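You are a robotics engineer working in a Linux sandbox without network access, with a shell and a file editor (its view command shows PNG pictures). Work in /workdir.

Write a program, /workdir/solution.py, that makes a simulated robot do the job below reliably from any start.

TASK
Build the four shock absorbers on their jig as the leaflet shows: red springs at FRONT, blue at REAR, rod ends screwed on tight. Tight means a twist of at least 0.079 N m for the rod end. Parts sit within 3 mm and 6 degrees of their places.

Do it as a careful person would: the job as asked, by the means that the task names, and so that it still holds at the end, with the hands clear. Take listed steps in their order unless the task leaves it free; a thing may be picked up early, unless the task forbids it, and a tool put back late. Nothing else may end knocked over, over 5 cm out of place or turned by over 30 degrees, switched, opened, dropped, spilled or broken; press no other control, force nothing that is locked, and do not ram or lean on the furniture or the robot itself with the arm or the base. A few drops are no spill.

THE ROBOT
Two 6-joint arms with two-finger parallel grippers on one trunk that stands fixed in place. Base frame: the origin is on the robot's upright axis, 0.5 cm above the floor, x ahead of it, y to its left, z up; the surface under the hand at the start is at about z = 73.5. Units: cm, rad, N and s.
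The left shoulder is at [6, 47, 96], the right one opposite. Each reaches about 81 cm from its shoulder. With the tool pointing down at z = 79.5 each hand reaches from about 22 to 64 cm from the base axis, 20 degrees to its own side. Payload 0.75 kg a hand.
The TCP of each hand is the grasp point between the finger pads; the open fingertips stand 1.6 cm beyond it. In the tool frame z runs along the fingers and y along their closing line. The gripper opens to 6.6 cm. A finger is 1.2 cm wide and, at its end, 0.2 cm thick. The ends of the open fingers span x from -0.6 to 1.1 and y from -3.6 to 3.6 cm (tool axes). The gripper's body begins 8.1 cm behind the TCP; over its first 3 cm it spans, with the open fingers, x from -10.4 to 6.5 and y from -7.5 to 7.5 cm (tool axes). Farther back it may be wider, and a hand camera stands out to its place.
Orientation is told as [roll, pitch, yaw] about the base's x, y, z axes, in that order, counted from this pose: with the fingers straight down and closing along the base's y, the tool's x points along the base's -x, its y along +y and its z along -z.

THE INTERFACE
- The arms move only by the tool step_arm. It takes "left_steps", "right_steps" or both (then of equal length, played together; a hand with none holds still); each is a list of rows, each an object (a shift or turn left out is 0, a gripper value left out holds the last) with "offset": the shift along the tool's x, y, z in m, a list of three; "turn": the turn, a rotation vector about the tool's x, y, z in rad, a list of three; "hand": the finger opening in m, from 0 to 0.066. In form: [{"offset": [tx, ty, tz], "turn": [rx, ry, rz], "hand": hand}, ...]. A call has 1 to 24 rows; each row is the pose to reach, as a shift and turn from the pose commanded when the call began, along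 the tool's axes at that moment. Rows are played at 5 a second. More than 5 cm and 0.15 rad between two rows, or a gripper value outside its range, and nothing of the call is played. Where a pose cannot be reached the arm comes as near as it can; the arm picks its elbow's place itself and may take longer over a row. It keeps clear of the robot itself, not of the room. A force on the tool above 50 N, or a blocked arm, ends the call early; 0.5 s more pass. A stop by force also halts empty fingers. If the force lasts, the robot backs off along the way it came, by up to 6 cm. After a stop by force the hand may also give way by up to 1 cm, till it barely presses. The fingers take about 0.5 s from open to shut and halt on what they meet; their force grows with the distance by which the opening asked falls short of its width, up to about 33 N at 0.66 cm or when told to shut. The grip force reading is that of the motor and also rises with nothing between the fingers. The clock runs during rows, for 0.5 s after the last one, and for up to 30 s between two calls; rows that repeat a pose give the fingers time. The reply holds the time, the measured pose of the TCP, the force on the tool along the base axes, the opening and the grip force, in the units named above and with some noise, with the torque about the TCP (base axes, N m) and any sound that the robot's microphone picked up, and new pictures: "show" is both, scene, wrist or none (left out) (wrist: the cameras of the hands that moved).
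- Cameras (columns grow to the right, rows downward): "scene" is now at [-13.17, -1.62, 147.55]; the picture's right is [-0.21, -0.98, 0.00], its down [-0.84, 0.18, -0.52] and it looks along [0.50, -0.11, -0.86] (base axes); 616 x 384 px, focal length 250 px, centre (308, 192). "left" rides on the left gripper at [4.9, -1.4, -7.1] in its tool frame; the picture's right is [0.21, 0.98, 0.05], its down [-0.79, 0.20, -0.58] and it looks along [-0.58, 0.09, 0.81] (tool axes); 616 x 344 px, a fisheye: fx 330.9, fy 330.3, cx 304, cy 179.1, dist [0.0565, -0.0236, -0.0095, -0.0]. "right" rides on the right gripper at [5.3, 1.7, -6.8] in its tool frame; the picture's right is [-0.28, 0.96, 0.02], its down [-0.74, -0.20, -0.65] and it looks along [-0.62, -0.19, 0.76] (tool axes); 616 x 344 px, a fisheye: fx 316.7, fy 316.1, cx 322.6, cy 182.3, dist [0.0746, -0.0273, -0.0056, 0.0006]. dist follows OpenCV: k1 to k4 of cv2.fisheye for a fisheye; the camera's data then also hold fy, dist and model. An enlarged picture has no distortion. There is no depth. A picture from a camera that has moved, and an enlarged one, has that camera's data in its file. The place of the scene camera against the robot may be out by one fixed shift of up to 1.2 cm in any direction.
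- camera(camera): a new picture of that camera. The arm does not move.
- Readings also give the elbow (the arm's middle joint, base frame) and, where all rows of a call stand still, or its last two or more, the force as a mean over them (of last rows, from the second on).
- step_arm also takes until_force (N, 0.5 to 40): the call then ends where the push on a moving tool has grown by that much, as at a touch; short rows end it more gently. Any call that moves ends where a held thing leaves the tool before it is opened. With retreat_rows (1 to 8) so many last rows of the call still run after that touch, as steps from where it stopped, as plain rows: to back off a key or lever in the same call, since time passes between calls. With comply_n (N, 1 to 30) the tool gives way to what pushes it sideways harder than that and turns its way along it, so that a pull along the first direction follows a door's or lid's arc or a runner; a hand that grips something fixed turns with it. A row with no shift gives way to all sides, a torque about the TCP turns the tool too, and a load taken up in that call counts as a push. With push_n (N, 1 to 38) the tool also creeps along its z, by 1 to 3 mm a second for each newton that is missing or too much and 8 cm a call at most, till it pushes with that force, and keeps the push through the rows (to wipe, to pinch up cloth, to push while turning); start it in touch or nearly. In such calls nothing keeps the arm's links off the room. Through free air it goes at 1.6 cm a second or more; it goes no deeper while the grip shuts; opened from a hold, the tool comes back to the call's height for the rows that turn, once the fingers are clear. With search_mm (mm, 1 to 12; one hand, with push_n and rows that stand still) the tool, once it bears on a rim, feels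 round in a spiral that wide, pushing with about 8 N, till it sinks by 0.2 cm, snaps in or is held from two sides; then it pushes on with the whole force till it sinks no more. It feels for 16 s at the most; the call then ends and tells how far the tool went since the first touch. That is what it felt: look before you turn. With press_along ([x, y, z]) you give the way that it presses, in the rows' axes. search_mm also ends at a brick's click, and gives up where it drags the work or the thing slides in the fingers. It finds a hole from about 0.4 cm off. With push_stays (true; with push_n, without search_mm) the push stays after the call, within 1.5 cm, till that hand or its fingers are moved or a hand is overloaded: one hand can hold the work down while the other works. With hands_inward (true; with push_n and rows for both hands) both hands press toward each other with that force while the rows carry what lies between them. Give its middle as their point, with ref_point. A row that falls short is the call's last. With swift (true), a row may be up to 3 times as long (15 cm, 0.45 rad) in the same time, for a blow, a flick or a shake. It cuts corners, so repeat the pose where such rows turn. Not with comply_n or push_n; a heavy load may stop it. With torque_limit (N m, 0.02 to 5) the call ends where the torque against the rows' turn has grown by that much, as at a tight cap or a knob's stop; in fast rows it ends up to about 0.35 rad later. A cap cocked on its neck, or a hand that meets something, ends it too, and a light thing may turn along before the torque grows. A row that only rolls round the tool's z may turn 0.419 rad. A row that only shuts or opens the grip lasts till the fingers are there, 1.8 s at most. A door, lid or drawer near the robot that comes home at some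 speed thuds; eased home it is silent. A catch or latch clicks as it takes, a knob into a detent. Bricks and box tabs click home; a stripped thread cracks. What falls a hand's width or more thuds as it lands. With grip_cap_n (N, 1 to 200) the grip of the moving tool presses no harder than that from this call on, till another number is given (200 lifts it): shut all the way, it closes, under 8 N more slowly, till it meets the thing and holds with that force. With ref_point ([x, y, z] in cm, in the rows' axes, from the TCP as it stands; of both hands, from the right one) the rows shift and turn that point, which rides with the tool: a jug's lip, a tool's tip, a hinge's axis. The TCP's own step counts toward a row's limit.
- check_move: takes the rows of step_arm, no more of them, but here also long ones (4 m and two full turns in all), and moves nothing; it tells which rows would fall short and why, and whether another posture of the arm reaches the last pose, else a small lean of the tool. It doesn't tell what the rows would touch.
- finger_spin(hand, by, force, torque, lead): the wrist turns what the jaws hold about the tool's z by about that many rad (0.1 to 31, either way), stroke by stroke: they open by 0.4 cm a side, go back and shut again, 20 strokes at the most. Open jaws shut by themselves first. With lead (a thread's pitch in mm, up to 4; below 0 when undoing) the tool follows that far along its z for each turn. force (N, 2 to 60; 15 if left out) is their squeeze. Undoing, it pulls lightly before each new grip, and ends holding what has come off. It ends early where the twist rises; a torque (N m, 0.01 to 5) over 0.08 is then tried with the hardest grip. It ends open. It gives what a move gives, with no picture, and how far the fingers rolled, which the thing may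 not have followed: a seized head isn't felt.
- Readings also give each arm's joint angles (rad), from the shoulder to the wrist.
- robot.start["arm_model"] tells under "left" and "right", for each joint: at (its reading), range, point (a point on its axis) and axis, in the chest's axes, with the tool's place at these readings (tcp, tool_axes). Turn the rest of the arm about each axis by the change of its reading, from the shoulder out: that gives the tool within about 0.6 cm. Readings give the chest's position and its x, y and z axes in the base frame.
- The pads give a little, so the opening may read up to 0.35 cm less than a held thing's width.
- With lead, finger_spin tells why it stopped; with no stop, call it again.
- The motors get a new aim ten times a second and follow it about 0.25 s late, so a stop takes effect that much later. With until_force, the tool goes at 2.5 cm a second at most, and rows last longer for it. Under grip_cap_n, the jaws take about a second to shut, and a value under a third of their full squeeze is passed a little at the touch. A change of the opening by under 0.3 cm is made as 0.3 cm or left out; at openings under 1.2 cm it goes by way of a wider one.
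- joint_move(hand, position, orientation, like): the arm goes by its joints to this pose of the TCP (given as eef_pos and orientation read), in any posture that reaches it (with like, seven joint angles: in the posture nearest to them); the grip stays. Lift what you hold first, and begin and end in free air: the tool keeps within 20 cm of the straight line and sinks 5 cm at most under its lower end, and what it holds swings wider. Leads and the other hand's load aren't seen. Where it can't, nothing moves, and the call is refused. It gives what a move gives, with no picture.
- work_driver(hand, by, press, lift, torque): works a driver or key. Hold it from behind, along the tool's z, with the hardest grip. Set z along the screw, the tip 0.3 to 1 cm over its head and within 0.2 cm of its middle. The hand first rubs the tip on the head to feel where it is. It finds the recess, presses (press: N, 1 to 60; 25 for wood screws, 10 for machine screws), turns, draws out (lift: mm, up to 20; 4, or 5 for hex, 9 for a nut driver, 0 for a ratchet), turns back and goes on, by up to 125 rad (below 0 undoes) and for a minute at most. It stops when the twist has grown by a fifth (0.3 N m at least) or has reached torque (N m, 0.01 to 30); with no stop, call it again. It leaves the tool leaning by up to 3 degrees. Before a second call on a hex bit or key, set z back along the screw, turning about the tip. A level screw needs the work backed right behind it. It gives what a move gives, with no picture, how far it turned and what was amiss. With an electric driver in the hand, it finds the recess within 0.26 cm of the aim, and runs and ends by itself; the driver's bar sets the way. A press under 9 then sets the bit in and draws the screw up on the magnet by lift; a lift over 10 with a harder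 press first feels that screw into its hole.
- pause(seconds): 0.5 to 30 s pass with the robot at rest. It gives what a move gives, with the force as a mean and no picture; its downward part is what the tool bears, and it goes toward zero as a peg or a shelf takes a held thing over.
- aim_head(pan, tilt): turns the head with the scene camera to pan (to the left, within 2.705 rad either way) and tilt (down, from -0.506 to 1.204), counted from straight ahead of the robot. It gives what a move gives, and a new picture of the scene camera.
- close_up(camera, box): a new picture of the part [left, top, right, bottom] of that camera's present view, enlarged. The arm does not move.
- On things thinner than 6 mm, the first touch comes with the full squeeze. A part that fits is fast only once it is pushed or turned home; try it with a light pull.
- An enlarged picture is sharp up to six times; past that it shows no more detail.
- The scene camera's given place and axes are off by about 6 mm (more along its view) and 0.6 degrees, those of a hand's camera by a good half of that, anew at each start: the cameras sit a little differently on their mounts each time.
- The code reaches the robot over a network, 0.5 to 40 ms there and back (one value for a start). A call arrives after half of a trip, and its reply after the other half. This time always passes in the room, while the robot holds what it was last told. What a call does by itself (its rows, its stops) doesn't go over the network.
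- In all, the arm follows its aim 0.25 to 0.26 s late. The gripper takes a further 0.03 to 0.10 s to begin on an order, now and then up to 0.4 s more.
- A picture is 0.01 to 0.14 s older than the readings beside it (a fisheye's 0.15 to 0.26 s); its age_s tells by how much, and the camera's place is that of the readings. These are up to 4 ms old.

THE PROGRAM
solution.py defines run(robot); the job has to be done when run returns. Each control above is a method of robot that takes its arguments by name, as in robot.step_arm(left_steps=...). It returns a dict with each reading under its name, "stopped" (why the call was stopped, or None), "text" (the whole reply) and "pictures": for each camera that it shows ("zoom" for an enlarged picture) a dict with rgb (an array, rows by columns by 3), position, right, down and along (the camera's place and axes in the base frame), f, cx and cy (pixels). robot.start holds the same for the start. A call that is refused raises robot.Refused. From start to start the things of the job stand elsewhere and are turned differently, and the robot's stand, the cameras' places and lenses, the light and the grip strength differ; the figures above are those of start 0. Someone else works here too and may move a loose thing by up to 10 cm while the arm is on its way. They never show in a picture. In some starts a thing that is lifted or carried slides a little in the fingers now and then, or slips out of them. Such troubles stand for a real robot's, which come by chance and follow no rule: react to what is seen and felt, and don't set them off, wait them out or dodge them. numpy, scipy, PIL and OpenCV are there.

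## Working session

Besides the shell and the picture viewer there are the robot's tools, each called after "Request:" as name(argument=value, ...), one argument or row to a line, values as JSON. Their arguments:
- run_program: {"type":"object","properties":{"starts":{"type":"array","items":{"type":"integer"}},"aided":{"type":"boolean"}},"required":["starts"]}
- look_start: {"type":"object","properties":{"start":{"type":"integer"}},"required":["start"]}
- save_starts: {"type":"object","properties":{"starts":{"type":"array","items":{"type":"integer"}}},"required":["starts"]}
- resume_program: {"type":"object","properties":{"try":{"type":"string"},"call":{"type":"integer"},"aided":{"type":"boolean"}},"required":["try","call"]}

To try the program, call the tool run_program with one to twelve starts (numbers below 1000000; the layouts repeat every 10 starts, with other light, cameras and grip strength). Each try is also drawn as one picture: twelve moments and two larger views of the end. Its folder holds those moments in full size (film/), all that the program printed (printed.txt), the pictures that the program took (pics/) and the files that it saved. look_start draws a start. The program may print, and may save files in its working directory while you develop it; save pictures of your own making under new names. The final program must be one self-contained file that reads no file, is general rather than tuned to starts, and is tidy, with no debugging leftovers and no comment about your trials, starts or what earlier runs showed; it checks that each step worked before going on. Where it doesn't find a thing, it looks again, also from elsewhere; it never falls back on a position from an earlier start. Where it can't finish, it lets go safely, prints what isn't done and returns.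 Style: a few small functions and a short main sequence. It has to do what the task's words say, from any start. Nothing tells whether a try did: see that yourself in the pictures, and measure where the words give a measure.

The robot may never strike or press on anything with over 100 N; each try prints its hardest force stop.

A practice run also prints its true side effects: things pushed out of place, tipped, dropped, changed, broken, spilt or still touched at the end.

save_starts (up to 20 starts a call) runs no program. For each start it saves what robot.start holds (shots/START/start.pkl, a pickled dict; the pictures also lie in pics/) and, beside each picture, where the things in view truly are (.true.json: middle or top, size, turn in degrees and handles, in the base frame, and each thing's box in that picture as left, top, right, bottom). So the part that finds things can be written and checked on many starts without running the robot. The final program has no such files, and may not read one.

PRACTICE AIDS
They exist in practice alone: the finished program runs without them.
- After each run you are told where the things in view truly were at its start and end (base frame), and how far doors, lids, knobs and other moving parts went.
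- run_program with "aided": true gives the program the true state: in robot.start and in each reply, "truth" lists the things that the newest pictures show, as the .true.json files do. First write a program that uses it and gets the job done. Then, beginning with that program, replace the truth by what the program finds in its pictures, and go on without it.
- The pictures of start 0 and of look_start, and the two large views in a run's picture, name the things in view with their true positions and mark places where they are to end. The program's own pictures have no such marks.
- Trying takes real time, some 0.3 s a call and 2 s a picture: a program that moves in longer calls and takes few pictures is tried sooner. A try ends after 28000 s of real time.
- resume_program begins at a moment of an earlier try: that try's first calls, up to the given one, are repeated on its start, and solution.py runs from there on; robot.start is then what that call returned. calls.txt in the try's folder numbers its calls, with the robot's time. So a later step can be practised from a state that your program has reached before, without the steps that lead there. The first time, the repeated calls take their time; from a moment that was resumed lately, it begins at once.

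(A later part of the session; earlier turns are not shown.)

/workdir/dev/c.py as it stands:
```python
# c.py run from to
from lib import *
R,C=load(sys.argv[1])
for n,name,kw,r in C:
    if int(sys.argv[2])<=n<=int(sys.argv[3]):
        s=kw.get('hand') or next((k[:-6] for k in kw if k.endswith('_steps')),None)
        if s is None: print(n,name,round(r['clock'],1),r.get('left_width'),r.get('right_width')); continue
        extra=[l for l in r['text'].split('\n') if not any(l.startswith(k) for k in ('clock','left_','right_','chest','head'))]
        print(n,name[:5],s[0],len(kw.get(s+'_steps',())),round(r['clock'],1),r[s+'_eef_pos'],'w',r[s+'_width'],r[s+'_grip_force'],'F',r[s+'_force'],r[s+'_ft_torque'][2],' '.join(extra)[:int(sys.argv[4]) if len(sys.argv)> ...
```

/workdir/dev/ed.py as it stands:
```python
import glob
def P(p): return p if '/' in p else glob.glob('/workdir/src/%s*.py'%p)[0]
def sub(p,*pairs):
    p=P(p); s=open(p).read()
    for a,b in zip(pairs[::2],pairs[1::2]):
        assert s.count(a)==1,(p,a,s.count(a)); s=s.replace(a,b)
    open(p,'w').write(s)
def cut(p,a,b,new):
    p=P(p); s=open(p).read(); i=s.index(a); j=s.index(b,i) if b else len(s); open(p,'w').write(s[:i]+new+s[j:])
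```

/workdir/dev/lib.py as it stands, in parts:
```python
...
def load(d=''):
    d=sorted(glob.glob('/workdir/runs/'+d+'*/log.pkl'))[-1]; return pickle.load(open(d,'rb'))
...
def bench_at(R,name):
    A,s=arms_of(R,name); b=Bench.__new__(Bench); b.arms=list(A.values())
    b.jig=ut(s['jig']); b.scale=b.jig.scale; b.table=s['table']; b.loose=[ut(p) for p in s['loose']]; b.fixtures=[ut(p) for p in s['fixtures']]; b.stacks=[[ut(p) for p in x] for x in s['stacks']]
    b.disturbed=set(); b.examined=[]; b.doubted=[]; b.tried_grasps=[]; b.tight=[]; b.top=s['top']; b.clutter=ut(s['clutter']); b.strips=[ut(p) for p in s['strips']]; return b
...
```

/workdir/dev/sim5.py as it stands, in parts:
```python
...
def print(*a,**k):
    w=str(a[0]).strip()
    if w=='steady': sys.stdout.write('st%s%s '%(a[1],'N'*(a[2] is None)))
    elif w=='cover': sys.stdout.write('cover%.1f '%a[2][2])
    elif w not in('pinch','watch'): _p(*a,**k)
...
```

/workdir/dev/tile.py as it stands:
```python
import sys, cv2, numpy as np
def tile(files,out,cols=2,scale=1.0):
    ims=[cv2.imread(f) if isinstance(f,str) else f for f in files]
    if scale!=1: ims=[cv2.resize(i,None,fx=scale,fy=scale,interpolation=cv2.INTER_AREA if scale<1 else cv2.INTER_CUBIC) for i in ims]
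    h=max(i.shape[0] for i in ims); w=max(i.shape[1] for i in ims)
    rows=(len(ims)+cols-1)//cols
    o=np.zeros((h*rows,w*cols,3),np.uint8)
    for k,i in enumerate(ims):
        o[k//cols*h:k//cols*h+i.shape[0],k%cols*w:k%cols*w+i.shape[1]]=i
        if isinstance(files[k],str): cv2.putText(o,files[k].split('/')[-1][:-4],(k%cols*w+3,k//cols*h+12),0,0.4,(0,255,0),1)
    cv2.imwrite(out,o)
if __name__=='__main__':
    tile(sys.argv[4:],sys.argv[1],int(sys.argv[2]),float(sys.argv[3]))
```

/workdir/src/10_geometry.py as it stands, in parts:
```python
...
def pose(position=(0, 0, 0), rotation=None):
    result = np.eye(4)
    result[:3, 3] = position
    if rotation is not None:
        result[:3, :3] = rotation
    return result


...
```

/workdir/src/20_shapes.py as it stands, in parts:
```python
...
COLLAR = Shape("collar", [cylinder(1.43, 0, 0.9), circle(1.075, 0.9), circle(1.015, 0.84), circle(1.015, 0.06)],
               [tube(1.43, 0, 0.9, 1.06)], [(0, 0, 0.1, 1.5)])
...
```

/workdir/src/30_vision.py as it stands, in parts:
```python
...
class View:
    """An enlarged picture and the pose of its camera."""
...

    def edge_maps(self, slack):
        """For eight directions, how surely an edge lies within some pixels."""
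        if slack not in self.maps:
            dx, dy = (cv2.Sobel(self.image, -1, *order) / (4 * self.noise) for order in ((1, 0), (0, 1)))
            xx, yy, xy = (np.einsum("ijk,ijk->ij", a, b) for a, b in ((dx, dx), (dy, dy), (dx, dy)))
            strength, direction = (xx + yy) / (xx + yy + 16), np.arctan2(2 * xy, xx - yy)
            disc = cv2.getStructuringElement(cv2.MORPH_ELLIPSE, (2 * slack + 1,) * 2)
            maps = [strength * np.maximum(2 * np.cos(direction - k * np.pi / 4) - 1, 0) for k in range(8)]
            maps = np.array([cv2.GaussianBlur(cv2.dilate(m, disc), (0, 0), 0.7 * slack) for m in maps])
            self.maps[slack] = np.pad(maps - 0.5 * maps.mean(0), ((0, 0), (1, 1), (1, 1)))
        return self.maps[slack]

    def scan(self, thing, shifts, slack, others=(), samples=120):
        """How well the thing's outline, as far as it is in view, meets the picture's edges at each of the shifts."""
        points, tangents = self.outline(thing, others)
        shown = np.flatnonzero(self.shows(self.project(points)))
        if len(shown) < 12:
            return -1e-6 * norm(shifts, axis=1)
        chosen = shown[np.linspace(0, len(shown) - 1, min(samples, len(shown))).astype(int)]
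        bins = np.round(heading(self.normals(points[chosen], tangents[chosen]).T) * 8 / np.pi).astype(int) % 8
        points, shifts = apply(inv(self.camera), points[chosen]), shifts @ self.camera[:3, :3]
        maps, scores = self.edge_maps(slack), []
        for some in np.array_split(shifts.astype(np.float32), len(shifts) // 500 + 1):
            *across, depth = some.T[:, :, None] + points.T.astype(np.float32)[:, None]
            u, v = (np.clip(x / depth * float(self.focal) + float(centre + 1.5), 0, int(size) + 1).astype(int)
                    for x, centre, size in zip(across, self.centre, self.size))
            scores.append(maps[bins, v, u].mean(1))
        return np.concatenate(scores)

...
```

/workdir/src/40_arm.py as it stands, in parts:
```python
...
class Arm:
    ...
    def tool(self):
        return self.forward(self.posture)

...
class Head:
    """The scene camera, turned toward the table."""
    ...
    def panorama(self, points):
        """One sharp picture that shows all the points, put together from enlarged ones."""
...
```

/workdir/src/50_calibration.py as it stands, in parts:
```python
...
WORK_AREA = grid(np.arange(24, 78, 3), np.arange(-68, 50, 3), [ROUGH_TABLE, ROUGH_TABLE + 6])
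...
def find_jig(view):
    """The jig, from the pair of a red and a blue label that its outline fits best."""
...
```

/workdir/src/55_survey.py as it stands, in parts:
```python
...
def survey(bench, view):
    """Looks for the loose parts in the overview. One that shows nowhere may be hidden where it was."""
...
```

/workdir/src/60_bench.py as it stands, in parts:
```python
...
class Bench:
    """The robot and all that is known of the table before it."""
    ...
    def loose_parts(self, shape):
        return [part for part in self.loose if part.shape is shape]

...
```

Request:
run_program(
  starts=[72,73,74,75,76,77,78,79,80,81,82,87],
  aided=false,
)

```text
start 72: the program ran to its end; ended at 2219 s after 1552 calls; force stops 0; side effects: none; picture: runs/056_start72/film.png
truly, at the start (base frame, cm): damper middle [34.8, 21.8, 80.0], turned -41.0 degrees; preload collar middle [55.4, -16.7, 74.7], turned -168.0 degrees; red coil spring middle [46.7, 13.3, 77.1], turned -40.0 degrees; yellow spring cup middle [38.0, -18.3, 74.9], turned 67.0 degrees; damper middle [40.5, 19.9, 80.0], turned 45.0 degrees; preload collar middle [30.2, -30.5, 74.7], turned -161.0 degrees; red coil spring middle [56.4, -4.1, 77.1], turned 115.0 degrees; yellow spring cup middle [56.6, -21.5, 74.9], turned -149.0 degrees; damper middle [32.9, 16.1, 80.0], turned -117.0 degrees; preload collar middle [52.1, -43.7, 74.7], turned -114.0 degrees; blue coil spring middle [60.9, 24.9, 77.1], turned 83.0 degrees; yellow spring cup middle [67.2, -27.7, 74.9], turned 107.0 degrees; damper middle [38.6, 14.2, 80.0], turned 31.0 degrees; preload collar middle [58.4, -49.0, 74.7], turned 88.0 degrees; blue coil spring middle [53.0, 16.7, 77.1], turned -101.0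 degrees; yellow spring cup middle [67.0, -35.5, 74.9], turned 114.0 degrees
truly, at the end (base frame, cm): damper middle [48.0, -18.4, 80.1], turned -95.0 degrees; preload collar middle [48.9, 1.4, 77.6], turned 91.0 degrees; red coil spring middle [48.6, -5.3, 80.8], turned -122.0 degrees; yellow spring cup middle [48.6, -5.2, 83.8], turned 119.0 degrees; damper middle [48.9, 1.4, 80.1], turned -91.0 degrees; preload collar middle [48.0, -18.4, 77.6], turned -70.0 degrees; red coil spring middle [48.9, 1.4, 80.8], turned 106.0 degrees; yellow spring cup middle [48.0, -18.4, 83.8], turned 107.0 degrees; damper middle [48.6, -5.2, 80.1], turned -92.0 degrees; preload collar middle [48.6, -5.2, 77.6], turned 75.0 degrees; blue coil spring middle [48.0, -18.4, 80.8], turned -43.0 degrees; damper middle [48.3, -11.8, 80.1], turned 86.0 degrees; preload collar middle [48.3, -11.8, 77.6], turned -19.0 degrees; blue coil spring middle [48.3, -11.8, 80.8], turned -79.0 degrees; yellow spring cup middle [48.9, 1.4, 83.8], turned 179.0 degrees; rod end middle [48.9, 1.4, 85.5], turned -83.0 degrees
! done @ 1538 screw 3
real time 3140 cpu 287 sim 2219 @ 1538 screw 3

start 73: the program ran to its end; ended at 2128 s after 1504 calls; force stops 0; side effects: none; picture: runs/056_start73/film.png
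truly, at the start (base frame, cm): damper middle [35.1, 21.8, 79.7], turned 126.0 degrees; preload collar middle [36.0, -1.5, 74.5], turned -165.0 degrees; red coil spring middle [63.6, 25.5, 76.8], turned -84.0 degrees; yellow spring cup middle [42.9, -22.1, 74.6], turned 166.0 degrees; damper middle [41.1, 22.2, 79.7], turned -24.0 degrees; preload collar middle [59.7, -14.4, 74.5], turned -46.0 degrees; red coil spring middle [53.3, 10.3, 76.8], turned -111.0 degrees; yellow spring cup middle [43.5, -46.3, 74.6], turned -37.0 degrees; damper middle [35.5, 15.8, 79.7], turned 122.0 degrees; preload collar middle [31.1, -10.7, 74.5], turned -107.0 degrees; blue coil spring middle [61.9, 5.0, 76.8], turned 48.0 degrees; yellow spring cup middle [63.7, -23.1, 74.6], turned 131.0 degrees; damper middle [41.5, 16.2, 79.7], turned 158.0 degrees; preload collar middle [65.4, -11.1, 74.5], turned 126.0 degrees; blue coil spring middle [53.3, 19.7, 76.8], turned -92.0 degrees; yellow spring cup middle [40.4, -9.1, 74.6], turned -82.0 degrees
truly, at the end (base frame, cm): damper middle [46.9, -12.3, 79.9], turned 89.0 degrees; preload collar middle [47.3, 0.8, 77.4], turned -161.0 degrees; red coil spring middle [47.2, 0.8, 80.6], turned -92.0 degrees; yellow spring cup middle [47.2, 0.8, 83.5], turned 156.0 degrees; damper middle [47.3, 0.8, 79.9], turned 85.0 degrees; preload collar middle [46.9, -12.3, 77.4], turned -13.0 degrees; red coil spring middle [47.4, 7.4, 80.6], turned -112.0 degrees; yellow spring cup middle [47.4, 7.4, 83.5], turned 52.0 degrees; damper middle [47.1, -5.7, 79.9], turned 88.0 degrees; preload collar middle [47.1, -5.7, 77.4], turned -12.0 degrees; blue coil spring middle [46.9, -12.3, 80.6], turned 4.0 degrees; yellow spring cup middle [46.9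, -12.3, 83.5], turned -171.0 degrees; damper middle [47.4, 7.4, 79.9], turned 86.0 degrees; blue coil spring middle [47.1, -5.8, 80.6], turned -144.0 degrees; yellow spring cup middle [47.1, -5.8, 83.5], turned -93.0 degrees; rod end middle [47.4, 7.4, 85.2], turned 130.0 degrees
! done @ 1496 screw 3
real time 2950 cpu 276 sim 2128 @ 1496 screw 3

start 74: the program ran to its end; ended at 2184 s after 1553 calls; force stops 0; side effects: none; picture: runs/056_start74/film.png
truly, at the start (base frame, cm): damper middle [46.4, 26.2, 81.0], turned -148.0 degrees; preload collar middle [42.4, -47.5, 75.0], turned -163.0 degrees; red coil spring middle [60.0, -0.5, 77.7], turned 88.0 degrees; yellow spring cup middle [41.5, -10.1, 75.2], turned -71.0 degrees; damper middle [53.1, 24.4, 81.0], turned 30.0 degrees; preload collar middle [67.4, -32.4, 75.0], turned 88.0 degrees; red coil spring middle [67.6, 9.9, 77.7], turned -71.0 degrees; yellow spring cup middle [58.8, -9.1, 75.2], turned 66.0 degrees; damper middle [44.6, 19.6, 81.0], turned -49.0 degrees; preload collar middle [64.0, -23.0, 75.0], turned -86.0 degrees; blue coil spring middle [53.6, 33.4, 77.7], turned 132.0 degrees; yellow spring cup middle [52.9, -45.7, 75.2], turned 170.0 degrees; damper middle [51.3, 17.8, 81.0], turned -15.0 degrees; preload collar middle [31.0, -29.6, 75.0], turned 132.0 degrees; blue coil spring middle [59.6, 5.1, 77.7], turned -71.0 degrees; yellow spring cup middle [57.0, -34.8, 75.2], turned -15.0 degrees
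truly, at the end (base frame, cm): damper middle [49.4, -9.6, 81.2], turned -94.0 degrees; red coil spring middle [49.6, -2.1, 82.0], turned -72.0 degrees; yellow spring cup middle [49.6, -2.1, 85.3], turned -43.0 degrees; damper middle [49.9, 5.4, 81.2], turned -95.0 degrees; red coil spring middle [49.8, 5.3, 82.0], turned -111.0 degrees; yellow spring cup middle [49.9, 5.4, 85.3], turned -24.0 degrees; damper middle [49.2, -17.1, 81.2], turned -95.0 degrees; blue coil spring middle [49.2, -17.1, 82.0], turned 5.0 degrees; yellow spring cup middle [49.2, -17.2, 85.3], turned -106.0 degrees; damper middle [49.6, -2.1, 81.2], turned -95.0 degrees; preload collar middle [49.2, -17.1, 78.3], turned -8.0 degrees; blue coil spring middle [49.5, -9.6, 82.0], turned -34.0 degrees; yellow spring cup middle [49.4, -9.6, 85.3], turned 30.0 degrees; rod end middle [49.2, -17.1, 87.3], turned 108.0 degrees; lower gear case middle [40.3, -65.0, 76.8], turned -66.0 degrees; grey cell frame middle [55.4, 72.5, 75.2], turned -92.0 degrees
! done @ 1540 screw 3
real time 2997 cpu 328 sim 2184 @ 1540 screw 3

start 75: the program ran to its end; ended at 1955 s after 1435 calls; force stops 0; side effects: none; picture: runs/056_start75/film.png
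truly, at the start (base frame, cm): damper middle [37.8, 18.1, 79.3], turned -91.0 degrees; preload collar middle [61.2, -32.0, 73.8], turned -27.0 degrees; red coil spring middle [52.8, 29.6, 76.3], turned -86.0 degrees; yellow spring cup middle [28.6, -37.2, 74.0], turned -180.0 degrees; damper middle [43.8, 20.0, 79.3], turned 12.0 degrees; preload collar middle [59.2, -22.4, 73.8], turned 172.0 degrees; red coil spring middle [60.0, 19.4, 76.3], turned -73.0 degrees; yellow spring cup middle [56.8, -45.5, 74.0], turned 34.0 degrees; damper middle [39.7, 12.0, 79.3], turned -165.0 degrees; preload collar middle [61.7, -13.2, 73.8], turned -34.0 degrees; blue coil spring middle [63.1, -4.6, 76.3], turned -110.0 degrees; yellow spring cup middle [33.2, -23.6, 74.0], turned 32.0 degrees; damper middle [45.8, 14.0, 79.3], turned -60.0 degrees; preload collar middle [25.7, -31.5, 73.8], turned 140.0 degrees; blue coil spring middle [51.5, 18.4, 76.3], turned -102.0 degrees; yellow spring cup middle [60.2, -36.7, 74.0], turned -134.0 degrees
truly, at the end (base frame, cm): damper middle [49.7, -9.4, 79.5], turned -95.0 degrees; preload collar middle [49.7, -9.4, 76.9], turned -80.0 degrees; red coil spring middle [50.2, 4.6, 80.3], turned 178.0 degrees; yellow spring cup middle [49.5, -16.4, 83.4], turned 21.0 degrees; damper middle [50.2, 4.5, 79.5], turned 86.0 degrees; preload collar middle [50.0, -2.4, 76.9], turned 106.0 degrees; red coil spring middle [50.0, -2.4, 80.3], turned -81.0 degrees; yellow spring cup middle [49.8, -9.4, 83.4], turned 26.0 degrees; damper middle [50.0, -2.4, 79.5], turned -94.0 degrees; preload collar middle [49.4, -16.4, 76.9], turned 45.0 degrees; blue coil spring middle [49.5, -16.4, 80.3], turned -106.0 degrees; yellow spring cup middle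 [50.0, -2.4, 83.4], turned 99.0 degrees; damper middle [49.5, -16.3, 79.5], turned -95.0 degrees; blue coil spring middle [49.8, -9.5, 80.3], turned -180.0 degrees; yellow spring cup middle [50.2, 4.5, 83.4], turned -34.0 degrees; rod end middle [50.0, -2.4, 85.2], turned -172.0 degrees
! done @ 1422 screw 3
real time 2736 cpu 277 sim 1955 @ 1422 screw 3

start 76: the program did not end by itself; ended at 90 s after 81 calls; force stops 0; side effects: none; picture: runs/056_start76/film.png
truly, at the start (base frame, cm): damper middle [44.5, 31.6, 79.3], turned -21.0 degrees; preload collar middle [61.3, -16.2, 74.1], turned 76.0 degrees; red coil spring middle [59.8, 36.0, 76.4], turned 154.0 degrees; yellow spring cup middle [41.9, -3.5, 74.2], turned -125.0 degrees; damper middle [48.6, 36.0, 79.3], turned -147.0 degrees; preload collar middle [54.5, -30.3, 74.1], turned -11.0 degrees; red coil spring middle [65.4, 21.2, 76.4], turned -118.0 degrees; yellow spring cup middle [60.8, 6.1, 74.2], turned 76.0 degrees; damper middle [48.9, 27.5, 79.3], turned -95.0 degrees; preload collar middle [61.4, -36.6, 74.1], turned 14.0 degrees; blue coil spring middle [66.4, 7.6, 76.4], turned -59.0 degrees; yellow spring cup middle [62.2, -7.4, 74.2], turned 71.0 degrees; damper middle [53.0, 31.8, 79.3], turned 63.0 degrees; preload collar middle [48.3, -40.5, 74.1], turned -66.0 degrees; blue coil spring middle [60.0, 17.2, 76.4], turned -104.0 degrees; yellow spring cup middle [32.7, -18.7, 74.2], turned 130.0 degrees
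truly, at the end (base frame, cm): damper middle [44.5, 31.6, 79.3], turned -21.0 degrees; preload collar middle [61.3, -16.2, 74.1], turned 76.0 degrees; red coil spring middle [59.8, 36.0, 76.4], turned 154.0 degrees; yellow spring cup middle [41.9, -3.5, 74.2], turned -125.0 degrees; damper middle [48.6, 36.0, 79.3], turned -147.0 degrees; preload collar middle [54.5, -30.3, 74.1], turned -11.0 degrees; red coil spring middle [65.4, 21.2, 76.4], turned -118.0 degrees; yellow spring cup middle [60.8, 6.1, 74.2], turned 76.0 degrees; damper middle [48.9, 27.5, 79.3], turned -95.0 degrees; preload collar middle [61.4, -36.6, 74.1], turned 14.0 degrees; blue coil spring middle [66.4, 7.6, 76.4], turned -59.0 degrees; yellow spring cup middle [62.2, -7.4, 74.2], turned 71.0 degrees; damper middle [53.0, 31.8, 79.3], turned 63.0 degrees; preload collar middle [48.3, -40.5, 74.1], turned -66.0 degrees; blue coil spring middle [60.0, 17.2, 76.4], turned -104.0 degrees; yellow spring cup middle [32.7, -18.7, 74.2], turned 130.0 degrees

start 77: the program ran to its end; ended at 1739 s after 1330 calls; force stops 1, the hardest at 50 N; side effects: none; picture: runs/056_start77/film.png
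truly, at the start (base frame, cm): damper middle [40.0, 5.2, 79.7], turned -71.0 degrees; preload collar middle [37.0, -11.8, 73.8], turned 58.0 degrees; red coil spring middle [58.3, -0.2, 76.4], turned 148.0 degrees; yellow spring cup middle [61.7, -40.2, 73.9], turned -128.0 degrees; damper middle [46.5, 7.5, 79.7], turned -27.0 degrees; preload collar middle [43.1, -31.7, 73.8], turned 159.0 degrees; red coil spring middle [46.8, 14.7, 76.4], turned 34.0 degrees; yellow spring cup middle [49.9, -64.7, 73.9], turned -145.0 degrees; damper middle [42.2, -1.2, 79.7], turned 2.0 degrees; preload collar middle [62.0, -33.0, 73.8], turned -102.0 degrees; blue coil spring middle [68.3, -21.7, 76.4], turned -41.0 degrees; yellow spring cup middle [31.2, -60.0, 73.9], turned 104.0 degrees; damper middle [48.7, 1.0, 79.7], turned 127.0 degrees; preload collar middle [63.4, -48.8, 73.8], turned 46.0 degrees; blue coil spring middle [63.0, -2.8, 76.4], turned 64.0 degrees; yellow spring cup middle [64.0, -24.3, 73.9], turned -87.0 degrees
truly, at the end (base frame, cm): damper middle [51.7, -18.9, 79.9], turned -90.0 degrees; preload collar middle [52.0, -26.3, 77.1], turned 146.0 degrees; red coil spring middle [51.7, -18.9, 80.7], turned 96.0 degrees; yellow spring cup middle [51.4, -11.4, 84.0], turned -174.0 degrees; damper middle [52.3, -33.8, 79.9], turned -91.0 degrees; preload collar middle [51.7, -18.9, 77.1], turned 79.0 degrees; red coil spring middle [51.4, -11.3, 80.7], turned 17.0 degrees; yellow spring cup middle [52.0, -26.3, 84.0], turned -58.0 degrees; damper middle [52.0, -26.3, 79.9], turned 89.0 degrees; preload collar middle [52.3, -33.8, 77.1], turned 123.0 degrees; blue coil spring middle [52.1, -26.3, 80.7], turned -74.0 degrees; yellow spring cup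 middle [51.7, -18.9, 84.0], turned 172.0 degrees; damper middle [51.4, -11.4, 79.9], turned 89.0 degrees; blue coil spring middle [52.4, -33.8, 80.7], turned 64.0 degrees; yellow spring cup middle [52.3, -33.8, 84.0], turned -131.0 degrees; rod end middle [51.4, -11.4, 86.0], turned 156.0 degrees
Setback: the left arm was stopped: stopped (left hand): the force on the tool passed its limit at 50 N (the re @ 311 collar 2 try 0
! done @ 1322 screw 3
real time 2487 cpu 270 sim 1739 @ 1322 screw 3

start 78: the program ran to its end; ended at 2182 s after 1543 calls; force stops 0; side effects: none; picture: runs/056_start78/film.png
truly, at the start (base frame, cm): damper middle [43.0, 20.4, 80.3], turned 40.0 degrees; preload collar middle [62.5, -7.0, 75.0], turned 161.0 degrees; red coil spring middle [69.0, 23.3, 77.3], turned -162.0 degrees; yellow spring cup middle [61.0, -39.8, 75.1], turned 77.0 degrees; damper middle [48.7, 22.5, 80.3], turned -147.0 degrees; preload collar middle [30.8, -16.2, 75.0], turned 91.0 degrees; red coil spring middle [62.1, 24.8, 77.3], turned -94.0 degrees; yellow spring cup middle [57.2, -10.5, 75.1], turned 0.0 degrees; damper middle [45.2, 14.7, 80.3], turned 143.0 degrees; preload collar middle [66.7, -23.5, 75.0], turned 61.0 degrees; blue coil spring middle [60.0, -1.7, 77.3], turned 5.0 degrees; yellow spring cup middle [36.7, -6.7, 75.1], turned 50.0 degrees; damper middle [50.8, 16.9, 80.3], turned -22.0 degrees; preload collar middle [66.7, -37.5, 75.0], turned -46.0 degrees; blue coil spring middle [66.5, 2.3, 77.3], turned -117.0 degrees; yellow spring cup middle [31.5, -5.7, 75.1], turned -26.0 degrees
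truly, at the end (base frame, cm): damper middle [48.9, -16.7, 80.4], turned 87.0 degrees; preload collar middle [48.8, -16.7, 77.9], turned -167.0 degrees; red coil spring middle [50.4, 3.1, 81.1], turned 154.0 degrees; yellow spring cup middle [48.9, -16.8, 84.1], turned 160.0 degrees; damper middle [49.4, -10.1, 80.4], turned 88.0 degrees; red coil spring middle [49.9, -3.6, 81.1], turned -99.0 degrees; yellow spring cup middle [50.4, 3.1, 84.1], turned 89.0 degrees; damper middle [49.9, -3.5, 80.4], turned 87.0 degrees; blue coil spring middle [49.4, -10.2, 81.1], turned -102.0 degrees; yellow spring cup middle [49.9, -3.6, 84.1], turned 113.0 degrees; damper middle [50.4, 3.1, 80.4], turned 83.0 degrees; blue coil spring middle [48.8, -16.8, 81.1], turned 129.0 degrees; yellow spring cup middle [49.4, -10.2, 84.1], turned 12.0 degrees; rod end middle [48.9, -16.7, 85.8], turned -96.0 degrees; lower gear case middle [37.7, -65.0, 76.8], turned -138.0 degrees; upper gear case middle [47.8, -67.3, 75.7], turned -146.0 degrees
Setback: the right arm cannot reach that far @ 214 ready damper 2
! done @ 1531 screw 3
real time 2917 cpu 316 sim 2182 @ 1531 screw 3

start 79: the program ran to its end; ended at 2042 s after 1504 calls; force stops 0; side effects: none; picture: runs/056_start79/film.png
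truly, at the start (base frame, cm): damper middle [42.5, 29.2, 79.2], turned -36.0 degrees; preload collar middle [34.5, -35.6, 73.6], turned -155.0 degrees; red coil spring middle [71.9, 17.6, 76.1], turned 79.0 degrees; yellow spring cup middle [39.5, 1.7, 73.8], turned 130.0 degrees; damper middle [48.3, 26.7, 79.2], turned -113.0 degrees; preload collar middle [37.5, -4.7, 73.6], turned -65.0 degrees; red coil spring middle [56.3, 18.0, 76.1], turned -113.0 degrees; damper middle [39.9, 23.3, 79.2], turned -6.0 degrees; preload collar middle [60.1, -33.8, 73.6], turned 158.0 degrees; blue coil spring middle [56.8, 6.8, 76.1], turned -19.0 degrees; yellow spring cup middle [57.1, -14.7, 73.8], turned -171.0 degrees; damper middle [45.8, 20.8, 79.2], turned -5.0 degrees; preload collar middle [37.6, -14.1, 73.6], turned -85.0 degrees; blue coil spring middle [62.7, 43.0, 76.1], turned -112.0 degrees; yellow spring cup middle [62.0, -21.5, 73.8], turned 153.0 degrees; rod end middle [44.0, -17.3, 73.7], turned 137.0 degrees
truly, at the end (base frame, cm): damper middle [50.2, 3.4, 79.4], turned -93.0 degrees; preload collar middle [50.0, -10.6, 76.7], turned 151.0 degrees; red coil spring middle [50.3, 10.5, 80.1], turned 40.0 degrees; yellow spring cup middle [50.2, 3.5, 83.2], turned 58.0 degrees; damper middle [50.1, -3.6, 79.4], turned -92.0 degrees; preload collar middle [50.1, -3.6, 76.7], turned 18.0 degrees; red coil spring middle [50.2, 3.4, 80.1], turned -125.0 degrees; damper middle [50.0, -10.6, 79.4], turned -94.0 degrees; preload collar middle [50.3, 10.4, 76.7], turned 163.0 degrees; blue coil spring middle [50.2, -3.6, 80.1], turned 168.0 degrees; yellow spring cup middle [50.0, -10.6, 83.2], turned 117.0 degrees; damper middle [50.3, 10.4, 79.4],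 turned 86.0 degrees; preload collar middle [50.2, 3.5, 76.7], turned -66.0 degrees; blue coil spring middle [49.9, -10.6, 80.1], turned -107.0 degrees; yellow spring cup middle [50.1, -3.6, 83.2], turned -168.0 degrees; rod end middle [50.0, -10.6, 85.0], turned -156.0 degrees
Setback: the collar is not where it was expected @ 317 collar 1 try 0
! done @ 1492 screw 3
real time 2757 cpu 298 sim 2042 @ 1492 screw 3

start 80: the program ran to its end; ended at 2877 s after 1629 calls; force stops 0; side effects: none; picture: runs/056_start80/film.png
truly, at the start (base frame, cm): damper middle [47.3, 25.5, 79.4], turned 67.0 degrees; preload collar middle [50.8, -29.9, 73.9], turned -118.0 degrees; red coil spring middle [66.0, 10.4, 76.3], turned -104.0 degrees; yellow spring cup middle [36.0, 5.9, 74.1], turned 35.0 degrees; damper middle [53.2, 23.4, 79.4], turned 37.0 degrees; preload collar middle [47.2, -23.9, 73.9], turned -77.0 degrees; red coil spring middle [65.3, 3.4, 76.3], turned -83.0 degrees; yellow spring cup middle [63.4, -8.1, 74.1], turned 149.0 degrees; damper middle [45.1, 19.6, 79.4], turned -139.0 degrees; preload collar middle [65.8, -20.2, 73.9], turned 155.0 degrees; blue coil spring middle [67.6, 25.9, 76.3], turned -9.0 degrees; yellow spring cup middle [27.6, -3.5, 74.1], turned 3.0 degrees; damper middle [51.0, 17.5, 79.4], turned -157.0 degrees; preload collar middle [39.6, -43.6, 73.9], turned -175.0 degrees; blue coil spring middle [60.1, -3.8, 76.3], turned -87.0 degrees; yellow spring cup middle [55.1, -9.8, 74.1], turned -50.0 degrees
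truly, at the end (base frame, cm): damper middle [48.6, -0.5, 79.6], turned 84.0 degrees; preload collar middle [47.9, -7.3, 77.0], turned -69.0 degrees; red coil spring middle [48.6, -0.5, 80.3], turned -99.0 degrees; yellow spring cup middle [48.7, -0.5, 83.3], turned -64.0 degrees; damper middle [47.9, -7.3, 79.6], turned 81.0 degrees; preload collar middle [48.6, -0.5, 77.0], turned -58.0 degrees; red coil spring middle [49.2, 6.3, 80.3], turned -84.0 degrees; yellow spring cup middle [49.3, 6.3, 83.3], turned 128.0 degrees; damper middle [47.3, -14.1, 79.6], turned 82.0 degrees; blue coil spring middle [47.3, -14.1, 80.3], turned -19.0 degrees; yellow spring cup middle [47.9, -7.3, 83.3], turned -131.0 degrees; damper middle [49.3, 6.4, 79.6], turned -98.0 degrees; preload collar middle [47.3, -14.1, 77.0], turned 175.0 degrees; blue coil spring middle [47.9, -7.3, 80.3], turned -115.0 degrees; yellow spring cup middle [47.2, -14.1, 83.3], turned -154.0 degrees; rod end middle [49.3, 6.4, 85.1], turned -175.0 degrees
Setback: the right arm cannot reach that far @ 774 ready cup 0
Setback: the left arm cannot reach that far @ 789 cup 0 try 1
Setback: the rod end is not in the right hand @ 1391 rod end 3 try 0
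! done @ 1605 screw 3
real time 3683 cpu 346 sim 2877 @ 1605 screw 3

start 81: the program crashed; ended at 3513 s after 2413 calls; force stops 0; side effects: none; picture: runs/056_start81/film.png
truly, at the start (base frame, cm): damper middle [36.8, 17.1, 80.7], turned -158.0 degrees; preload collar middle [64.7, 6.8, 75.3], turned 127.0 degrees; red coil spring middle [56.0, 15.3, 77.7], turned -48.0 degrees; yellow spring cup middle [63.9, -39.0, 75.4], turned 142.0 degrees; damper middle [43.0, 17.9, 80.7], turned -122.0 degrees; preload collar middle [66.4, -24.6, 75.3], turned 149.0 degrees; red coil spring middle [62.2, 1.8, 77.7], turned -42.0 degrees; yellow spring cup middle [56.9, -37.3, 75.4], turned -12.0 degrees; damper middle [37.6, 10.9, 80.7], turned -22.0 degrees; preload collar middle [52.6, -41.0, 75.3], turned -19.0 degrees; blue coil spring middle [50.9, 28.7, 77.7], turned -145.0 degrees; yellow spring cup middle [72.1, -21.2, 75.4], turned -157.0 degrees; damper middle [43.8, 11.7, 80.7], turned 143.0 degrees; preload collar middle [65.1, -7.8, 75.3], turned -88.0 degrees; blue coil spring middle [52.3, 24.6, 77.7], turned -109.0 degrees; yellow spring cup middle [42.5, -10.2, 75.4], turned -178.0 degrees
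truly, at the end (base frame, cm): damper middle [60.2, -17.4, 76.6], turned -88.0 degrees; red coil spring middle [53.5, -3.3, 81.6], turned 27.0 degrees; yellow spring cup middle [53.3, 3.6, 84.7], turned 124.0 degrees; damper middle [53.2, 3.6, 80.9], turned -91.0 degrees; preload collar middle [53.2, 3.5, 78.3], turned 118.0 degrees; red coil spring middle [53.2, 3.5, 81.6], turned 17.0 degrees; yellow spring cup middle [53.7, -10.1, 84.7], turned -30.0 degrees; damper middle [53.4, -3.3, 80.9], turned 89.0 degrees; preload collar middle [53.6, -10.2, 78.3], turned -68.0 degrees; blue coil spring middle [53.7, -10.1, 81.6], turned 180.0 degrees; damper middle [53.7, -10.1, 80.9], turned 89.0 degrees; blue coil spring middle [61.0, -17.4, 76.5], turned 86.0 degrees; yellow spring cup middle [53.4, -3.3, 84.7], turned -113.0 degrees; rod end middle [66.0, -17.1, 75.9], turned -90.0 degrees; rod end middle [53.4, -3.3, 86.4], turned -170.0 degrees; rod end middle [53.7, -10.1, 86.4], turned -171.0 degrees
Setback: the collar is not where it was expected @ 93 damper 1 try 0
Setback: the rod end is not on its rod @ 1451 screw 3
Setback: no damper can be picked up @ 1613 damper 3 try 0
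Setback: no damper can be picked up @ 1712 damper 3 try 1
Setback: no damper can be picked up @ 1811 damper 3 try 2
Setback: no damper can be picked up @ 1910 damper 3 try 3
Setback: no damper can be picked up @ 2009 damper 3 try 4
Setback: no damper can be picked up @ 2108 damper 3 try 5
Setback: no damper can be picked up @ 2207 damper 3 try 6
Setback: no damper can be picked up @ 2308 damper 3 try 0

start 82: the program ran to its end; ended at 2475 s after 1742 calls; force stops 0; side effects: none; picture: runs/056_start82/film.png
truly, at the start (base frame, cm): damper middle [34.8, 21.8, 80.0], turned -41.0 degrees; preload collar middle [55.4, -16.7, 74.7], turned -168.0 degrees; red coil spring middle [46.7, 13.2, 77.1], turned -40.0 degrees; yellow spring cup middle [38.0, -18.3, 74.9], turned 67.0 degrees; damper middle [40.5, 19.9, 80.0], turned 45.0 degrees; preload collar middle [30.2, -30.5, 74.7], turned -161.0 degrees; red coil spring middle [56.4, -4.1, 77.1], turned 115.0 degrees; yellow spring cup middle [56.6, -21.5, 74.9], turned -149.0 degrees; damper middle [32.9, 16.1, 80.0], turned -117.0 degrees; preload collar middle [52.1, -43.7, 74.7], turned -114.0 degrees; blue coil spring middle [60.9, 24.9, 77.1], turned 83.0 degrees; yellow spring cup middle [67.2, -27.8, 74.9], turned 107.0 degrees; damper middle [38.6, 14.2, 80.0], turned 31.0 degrees; preload collar middle [58.4, -49.1, 74.7], turned 88.0 degrees; blue coil spring middle [53.1, 16.7, 77.1], turned -101.0 degrees; yellow spring cup middle [67.0, -35.5, 74.9], turned 114.0 degrees
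truly, at the end (base frame, cm): damper middle [48.0, -18.4, 80.1], turned -96.0 degrees; preload collar middle [48.9, 1.3, 77.6], turned 82.0 degrees; red coil spring middle [48.6, -5.2, 80.8], turned -70.0 degrees; yellow spring cup middle [48.6, -5.2, 83.8], turned 106.0 degrees; damper middle [48.9, 1.4, 80.1], turned 87.0 degrees; preload collar middle [48.0, -18.4, 77.6], turned -25.0 degrees; red coil spring middle [48.9, 1.4, 80.8], turned 96.0 degrees; yellow spring cup middle [48.0, -18.5, 83.8], turned 123.0 degrees; damper middle [48.6, -5.2, 80.1], turned -95.0 degrees; preload collar middle [48.3, -11.8, 77.6], turned -138.0 degrees; blue coil spring middle [48.3, -11.9, 80.8], turned 39.0 degrees; yellow spring cup middle [48.3, -11.9, 83.8], turned 104.0 degrees; damper middle [48.3, -11.8, 80.1], turned 88.0 degrees; preload collar middle [48.6, -5.2, 77.6], turned 134.0 degrees; blue coil spring middle [47.9, -18.5, 80.8], turned 140.0 degrees; yellow spring cup middle [48.9, 1.4, 83.8], turned 83.0 degrees
Setback: the collar is not where it was expected @ 267 collar 1 try 0
Setback: the cup does not show over its place @ 795 ready cup 0
Setback: the right arm cannot reach that far @ 812 ready cup 0
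Setback: the rod end is not where it was expected @ 1308 rod end 0 try 0
! done @ 1733 screw 3
real time 3218 cpu 353 sim 2475 @ 1733 screw 3

start 87: the program ran to its end; ended at 2240 s after 1329 calls; force stops 0; side effects: none; picture: runs/056_start87/film.png
truly, at the start (base frame, cm): damper middle [40.0, 5.2, 79.7], turned -71.0 degrees; preload collar middle [37.0, -11.8, 73.8], turned 58.0 degrees; red coil spring middle [58.3, -0.2, 76.4], turned 148.0 degrees; yellow spring cup middle [61.7, -40.2, 73.9], turned -128.0 degrees; damper middle [46.5, 7.5, 79.7], turned -27.0 degrees; preload collar middle [43.1, -31.7, 73.8], turned 159.0 degrees; red coil spring middle [46.8, 14.7, 76.4], turned 34.0 degrees; yellow spring cup middle [49.9, -64.7, 73.9], turned -145.0 degrees; damper middle [42.2, -1.2, 79.7], turned 2.0 degrees; preload collar middle [62.0, -33.0, 73.8], turned -102.0 degrees; blue coil spring middle [68.3, -21.7, 76.4], turned -41.0 degrees; yellow spring cup middle [31.2, -60.0, 73.9], turned 104.0 degrees; damper middle [48.7, 1.0, 79.7], turned 127.0 degrees; preload collar middle [63.4, -48.8, 73.8], turned 46.0 degrees; blue coil spring middle [63.0, -2.8, 76.4], turned 64.0 degrees; yellow spring cup middle [64.0, -24.3, 73.9], turned -87.0 degrees
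truly, at the end (base frame, cm): damper middle [51.4, -11.4, 79.9], turned -88.0 degrees; preload collar middle [51.7, -18.9, 77.1], turned 169.0 degrees; red coil spring middle [51.7, -18.9, 80.7], turned 112.0 degrees; yellow spring cup middle [51.4, -11.4, 84.0], turned -151.0 degrees; damper middle [52.3, -33.8, 79.9], turned -91.0 degrees; preload collar middle [52.0, -26.4, 77.1], turned -57.0 degrees; red coil spring middle [51.4, -11.4, 80.7], turned 74.0 degrees; yellow spring cup middle [52.0, -26.4, 84.0], turned -67.0 degrees; damper middle [51.7, -18.8, 79.9], turned -91.0 degrees; preload collar middle [52.3, -33.8, 77.1], turned 123.0 degrees; blue coil spring middle [52.4, -33.8, 80.7], turned -10.0 degrees; yellow spring cup middle [51.7, -18.9, 84.0], turned -172.0 degrees; damper middle [52.0, -26.3, 79.9], turned 92.0 degrees; preload collar middle [51.5, -11.4, 77.1], turned 162.0 degrees; blue coil spring middle [52.0, -26.4, 80.7], turned -83.0 degrees; yellow spring cup middle [52.4, -33.8, 84.0], turned 180.0 degrees
! done @ 1322 screw 3
real time 2922 cpu 237 sim 2240 @ 1322 screw 3
```

```bash
cd /workdir/dev; cat ../runs/056_start76/log.txt | cut -c1-200 | tail -30; cat ../runs/056_start76/printed.txt | tail; tail -3 ../runs/056_start76/calls.txt | cut -c1-200; ls ../runs/056_start76 ../runs/056_start81; grep -n -A22 "^-- rod end 3 try 0" ../runs/056_start81/log.txt | cut -c1-420
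```

```text
jig [55.06  2.49 74.29] 0.94 [6, 6] 0.41
-- damper 1 try 0 call 66 t 89
79 90.3 s close_up
80 90.3 s close_up
81 90.4 s close_up
../runs/056_start76:
calls.txt
film
film.png
log.txt
pics
printed.txt
solution.py

../runs/056_start81:
calls.txt
film
film.png
log.txt
pics
printed.txt
solution.py
304:-- rod end 3 try 0 call 1390 t 1817
305-fetch rod end 2.68
306-take right rod end [22. 92.] 1.85 [ 51.3  -22.48  75.49] off [ 0.15  0.08 -0.2 ] miss [ 0.16 -0.04  0.22] 0.57 q2 1.14 1401
307-  load moved [-0.2   0.1   0.28] 0.0 0.74 1403
308-  plan right 3 0.16 1.03
309--- ready rod end 3 call 1403 t 1833
310-    l [-0.14  0.02  1.44] 0.69 0.83 [-1. -0.]    r [-0.15  0.02  1.43] 0.73 0.0 [-1. -0.]  => [-0.14  0.02  1.44] err [ 0.04  0.05 -0.03] 1415
311-    l [0.09 0.04 0.53] 0.66 0.82 [ 0. -0.]    r [0.1  0.01 0.54] 0.75 0.86 [ 0. -0.]  => [0.11 0.03 0.53] err [-0.06  0.06 -0.  ] 1420
312-  peck [-0.02 -0.03 -0.48]
313-    l [-0.03 -0.02 -0.46] 0.77 0.83 [-1.  1.]    r [ 0.01 -0.03 -0.47] 0.63 0.74 [-1.  1.]  => [ 0.   -0.04 -0.47] err [-0.06  0.06 -0.01] 1423
314-seat rod end 3 [-0.01 -0.01  0.33] 0.79 0.79 1429
315--- screw 3 call 1429 t 1864
316-(1.32 1.29 0.21) (0.99 0.96 0.20) (1.41 1.41 0.17) Setback: the rod end is not on its rod
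317-Traceback (most recent call last):
318-  File "solution.py", line 2157, in persist
319-    put_on(bench, shape, socket, attempt, search_anew)
320-    ~~~~~~^^^^^^^^^^^^^^^^^^^^^^^^^^^^^^^^^^^^^^^^^^^^
321-  File "solution.py", line 2132, in put_on
322-    tighten(bench, socket)
323-    ~~~~~~~^^^^^^^^^^^^^^^
324-  File "solution.py", line 1900, in tighten
325-    raise Setback("the rod end is not on its rod")
326-<run_path>.Setback: the rod end is not on its rod
```

```bash
cd /workdir/dev; awk '$1>=1436 && $1<=1452' ../runs/056_start81/calls.txt | cut -c1-330; grep -B3 -A22 "^Setback" ../runs/056_start77/log.txt | grep -v '^ *\(\^\|~\)' | cut -c1-200; python3 c.py 056_start77 303 316 200
```

```text
1436 1874.2 s step_arm
1437 1876.3 s step_arm
1438 1878.2 s step_arm
1439 1879.5 s step_arm
1440 1881.6 s step_arm
1441 1882.7 s step_arm
1442 1884.6 s step_arm
1443 1886.8 s step_arm
1444 1889.0 s step_arm
1445 1890.1 s step_arm
1446 1892.0 s step_arm
1447 1893.3 s step_arm
1448 1895.4 s step_arm
1449 1896.3 s step_arm
1450 1898.2 s step_arm
1451 1899.9 s step_arm
1452 1901.0 s pause
seat collar 1 [-0.01 -0.02  0.  ] 0.87 0.87 310
-- collar 2 try 0 call 310 t 399
fetch collar 2.23
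Setback: the left arm was stopped: stopped (left hand): the force on the tool passed its limit at 50 N (the readings are from after the stop); the commanded pose is now the measured one
Traceback (most recent call last):
  File "solution.py", line 2157, in persist
    put_on(bench, shape, socket, attempt, search_anew)
  File "solution.py", line 2125, in put_on
    arm, plan = get_ready(bench, shape, socket, holding and attempt % 3 == 2)
  File "solution.py", line 2043, in get_ready
    arm = next((arm for arm in bench.arms if arm.load), None) or fetch(bench, shape, onward)
  File "solution.py", line 1998, in fetch
    pick(bench, arm, part, grasp)
  File "solution.py", line 1401, in pick
    take(bench, arm, part, grasp)
  File "solution.py", line 1385, in take
    part = come_up(bench, arm, part, hand_at(part, *grasp), others)
  File "solution.py", line 1369, in come_up
    bench.go(arm, backed(tool, 6))
  File "solution.py", line 1107, in go
305 step_ r 11 392.5 [51.84, -19.26, 78.96] w 2.95 33.0 F [1.9, 1.2, 3.9] -0.01 right joints allow a turn about the tool's z of: [4.189, -1.92]
306 step_ r 2 393.4 [51.77, -19.31, 78.68] w 3.02 3.5 F [4.4, 3.4, 2.7] -0.02 right joints allow a turn about the tool's z of: [4.189, -1.92]
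307 step_ r 8 395.6 [51.97, -19.06, 77.99] w 3.05 3.3 F [-15.2, -8.5, 7.8] -0.02 right joints allow a turn about the tool's z of: [4.189, -1.92]
308 step_ r 2 396.7 [52.09, -19.19, 77.56] w 4.35 0.1 F [-12.8, -9.5, 9.9] -0.03 right joints allow a turn about the tool's z of: [4.189, -1.92]
309 step_ r 10 399.2 [52.07, -19.18, 87.49] w 4.35 0.1 F [0.6, -0.5, -6.6] 0.01 right joints allow a turn about the tool's z of: [4.189, -1.92]
311 joint l 0 402.8 [41.51, -9.96, 88.41] w 6.6 0.1 F [3.8, -14.5, -10.1] 0.19 stops so far: 1, the hardest at 50 N stopped (left hand): the force on the tool passed its limit at 50 N (the readings are from after the stop); the commanded pose is now the measured one
312 pause 403.8 6.6 4.35
313 pause 404.8 6.6 4.35
314 joint l 0 406.3 [41.06, -3.41, 117.33] w 6.6 0.1 F [1.4, -2.0, -4.9] -0.24 stops so far: 1, the hardest at 50 N
315 joint l 0 408.2 [51.41, 48.78, 110.4] w 6.6 0.0 F [13.0, -2.5, 2.8] -0.15 stops so far: 1, the hardest at 50 N
316 joint l 0 410.1 [22.53, 65.9, 104.27] w 6.6 0.0 F [6.7, 6.6, 1.5] 0.03 stops so far: 1, the hardest at 50 N
```

```bash
cd /workdir/dev; free -m; dmesg 2>/dev/null | tail -5; ls -la --time-style=full-iso ../runs/056_start76 ../runs/056_start76/pics | sed -n '1,12p;$p'; cat > t22.py <<'EOF'
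from lib import *
import resource,os
class R2(Replay):
    def __init__(s,d): s.f=sorted((f for f in glob.glob('/workdir/runs/'+d+'/pics/*.png') if '/000_' not in f),key=lambda f:int(os.path.basename(f).split('_')[0]))
r=R2('056_start76'); n=len(r.f); h=Head(r,0); v=h.panorama(WORK_AREA); print(n,len(r.f),v.size,resource.getrusage(0).ru_maxrss//1024)
jig=find_jig(v); print(jig.pose[:3,3],resource.getrusage(0).ru_maxrss//1024)
b=Bench([],h,jig); t0=time.time(); v=View(dict(rgb=v.rgb,f=v.focal,cx=v.centre[0],cy=v.centre[1]),v.camera); survey(b,v); print(time.time()-t0,resource.getrusage(0).ru_maxrss//1024, list(v.maps))
EOF
export OMP_NUM_THREADS=1 OPENBLAS_NUM_THREADS=1; timeout 200 python3 t22.py
```

```text
               total        used        free      shared  buff/cache   available
Mem:            3984         447        2948          13         859        3536
Swap:              0           0           0
../runs/056_start76:
total 1488
drwxr-xr-x   4 agent agent    4096 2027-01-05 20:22:11.405953323 +0000 .
drwxr-xr-x 157 agent agent    4096 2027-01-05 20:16:43.405939489 +0000 ..
-rw-r--r--   1 agent agent    1512 1970-01-01 00:00:00.000000000 +0000 calls.txt
drwxr-xr-x   2 agent agent    4096 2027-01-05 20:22:10.681953293 +0000 film
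-rw-r--r--   1 agent agent 1381478 1970-01-01 00:00:00.000000000 +0000 film.png
-rw-r--r--   1 agent agent      72 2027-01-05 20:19:53.517947508 +0000 log.txt
drwxr-xr-x   2 agent agent    4096 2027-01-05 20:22:05.577953078 +0000 pics
-rw-r--r--   1 agent agent       0 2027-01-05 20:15:47.349886514 +0000 printed.txt
-rw-r--r--   1 agent agent  114673 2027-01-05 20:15:47.030383796 +0000 solution.py

-rw-r--r-- 1 agent agent 233173 1970-01-01 00:00:00.000000000 +0000 097_zoom.png
50 33 [3696 1536] 257
[54.958  2.217 74.58 ] 1393
strip [ 51.988 -17.234  74.037] [0.619 0.518 0.465 0.407 0.346 0.328 0.384 0.335]
7.448390960693359 1393 [5, 2, 1]
```

```bash
cd /workdir/dev; python3 - <<'EOF'
from ed import *
cut('30','    def edge_maps(','    def scan(','''    @functools.cached_property
    def gradients(self):
        """How surely each pixel lies on an edge, and twice the angle of that edge's normal."""
        dx, dy = (cv2.Sobel(self.image, -1, *order, scale=0.25 / float(self.noise)) for order in ((1, 0), (0, 1)))
        xx, yy, xy = (np.einsum("ijk,ijk->ij", a, b) for a, b in ((dx, dx), (dy, dy), (dx, dy)))
        return (xx + yy) / (xx + yy + 16), np.arctan2(2 * xy, xx - yy)

    def edge_maps(self, slack):
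        """For eight directions, how surely an edge lies within some pixels, in percent."""
        if slack not in self.maps:
            (strength, direction), maps = self.gradients, np.zeros((8, *self.size[::-1] + 2), np.int8)
            disc = cv2.getStructuringElement(cv2.MORPH_ELLIPSE, (2 * slack + 1,) * 2)
            for k in range(8):
                edges = strength * np.maximum(200 * np.cos(direction - k * np.pi / 4) - 100, 0)
                maps[k, 1:-1, 1:-1] = cv2.GaussianBlur(cv2.dilate(edges, disc), (0, 0), 0.7 * slack) + 0.5
            self.maps[slack] = maps - ((maps.sum(0, np.int16) + 8) // 16).astype(np.int8)
        return self.maps[slack]

''')
sub('30','scores.append(maps[bins, v, u].mean(1))','scores.append(maps[bins, v, u].mean(1) / 100)')
EOF
export OMP_NUM_THREADS=1 OPENBLAS_NUM_THREADS=1; timeout 200 python3 t22.py; cat mv.py; python3 mv.py 056_start77 309 312; python3 - <<'EOF'
from lib import *
R,C=load('056_start77'); b=bench_at(R,'collar 2 try 0'); L,Rt=b.arms
print(L.posture,L.tool[:3,3],Rt.posture,Rt.tool[:3,3],L.width,Rt.width,[p.middle for p in b.loose_parts(COLLAR)])
c=[x for x in C if x[0]==311][0]; print(c[2],c[3]['left_joint angles'],c[3]['text'][:900])
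EOF
```

```text
50 33 [3696 1536] 258
[54.958  2.217 74.58 ] 527
strip [ 51.988 -17.234  74.037] [0.619 0.447 0.465 0.407 0.346 0.328 0.384 0.335]
5.765324592590332 581 [5, 2, 1]
# mv.py run from to [name]: truth near calls
import pickle,sys
S=pickle.load(open(f'../runs/{sys.argv[1]}/seen.pkl','rb'))
for n,t,T in S:
    if int(sys.argv[2])<=n<=int(sys.argv[3]): print(n,t,[(x['name'][:9],x['centre'],x.get('tilt')) for x in T if len(sys.argv)<5 or sys.argv[4] in x['name']])
[-1.246  1.262  0.63   1.118  0.821 -1.51 ] [ 40.305 -13.685  85.321] [ 0.544  0.969  0.799 -0.005  1.365 -1.059] [ 53.004 -18.762  87.579] 6.6 4.35 [array([ 64.208, -48.842,  74.053]), array([ 62.907, -33.027,  74.052]), array([ 37.96 , -11.763,  74.052])]
{'hand': 'left', 'position': [40.90046276452543, -5.821997664204352, 117.5702239505834], 'orientation': [-0.7941279442702932, -1.1210392905234277, 0.5819111299850576], 'like': [1.2381193565722504, 0.5670535718346932, 0.0, 0.8172571537628064, -1.1021776649135469, 1.0818012852818992, 1.500970848952102]} [1.237, 1.0, 0.0, 0.855, -1.098, 1.002, 1.513] clock: 402.8
left_eef_pos: [41.51, -9.96, 88.41]
left_orientation: [0.096, -1.023, -0.279]
left_force: [3.8, -14.5, -10.1]
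left_ft_torque: [0.14, -0.09, 0.19]
left_width: 6.6
left_grip_force: 0.1
left_joint angles: [1.237, 1.0, 0.0, 0.855, -1.098, 1.002, 1.513]
left_elbow: [15.29, 20.09, 107.2]
right_eef_pos: [52.05, -19.17, 87.52]
right_orientation: [0.04, 0.003, 1.669]
right_force: [-7.6, -4.1, -1.6]
right_ft_torque: [0.12, -0.24, -0.01]
right_width: 4.35
right_grip_force: 0.1
right_joint angles: [0.539, 0.77, 0.0, 1.0, 0.014, 1.412, -1.133]
right_elbow: [27.62, -34.09, 113.4]
chest position: [0.01, 0.0, 95.99]
chest axes: [[1.0, 0.0001, 0.0], [-0.0001, 1.0, 0.0], [0.0, 0.0, 1.0]]
head pan, tilt: [-0.101, 0.85]
stops so far: 1, the hardest at 50 N
stopped (left hand): the force on the tool passed its limit at 50 N (the readings are from after the stop); the commanded pose is now the me
```

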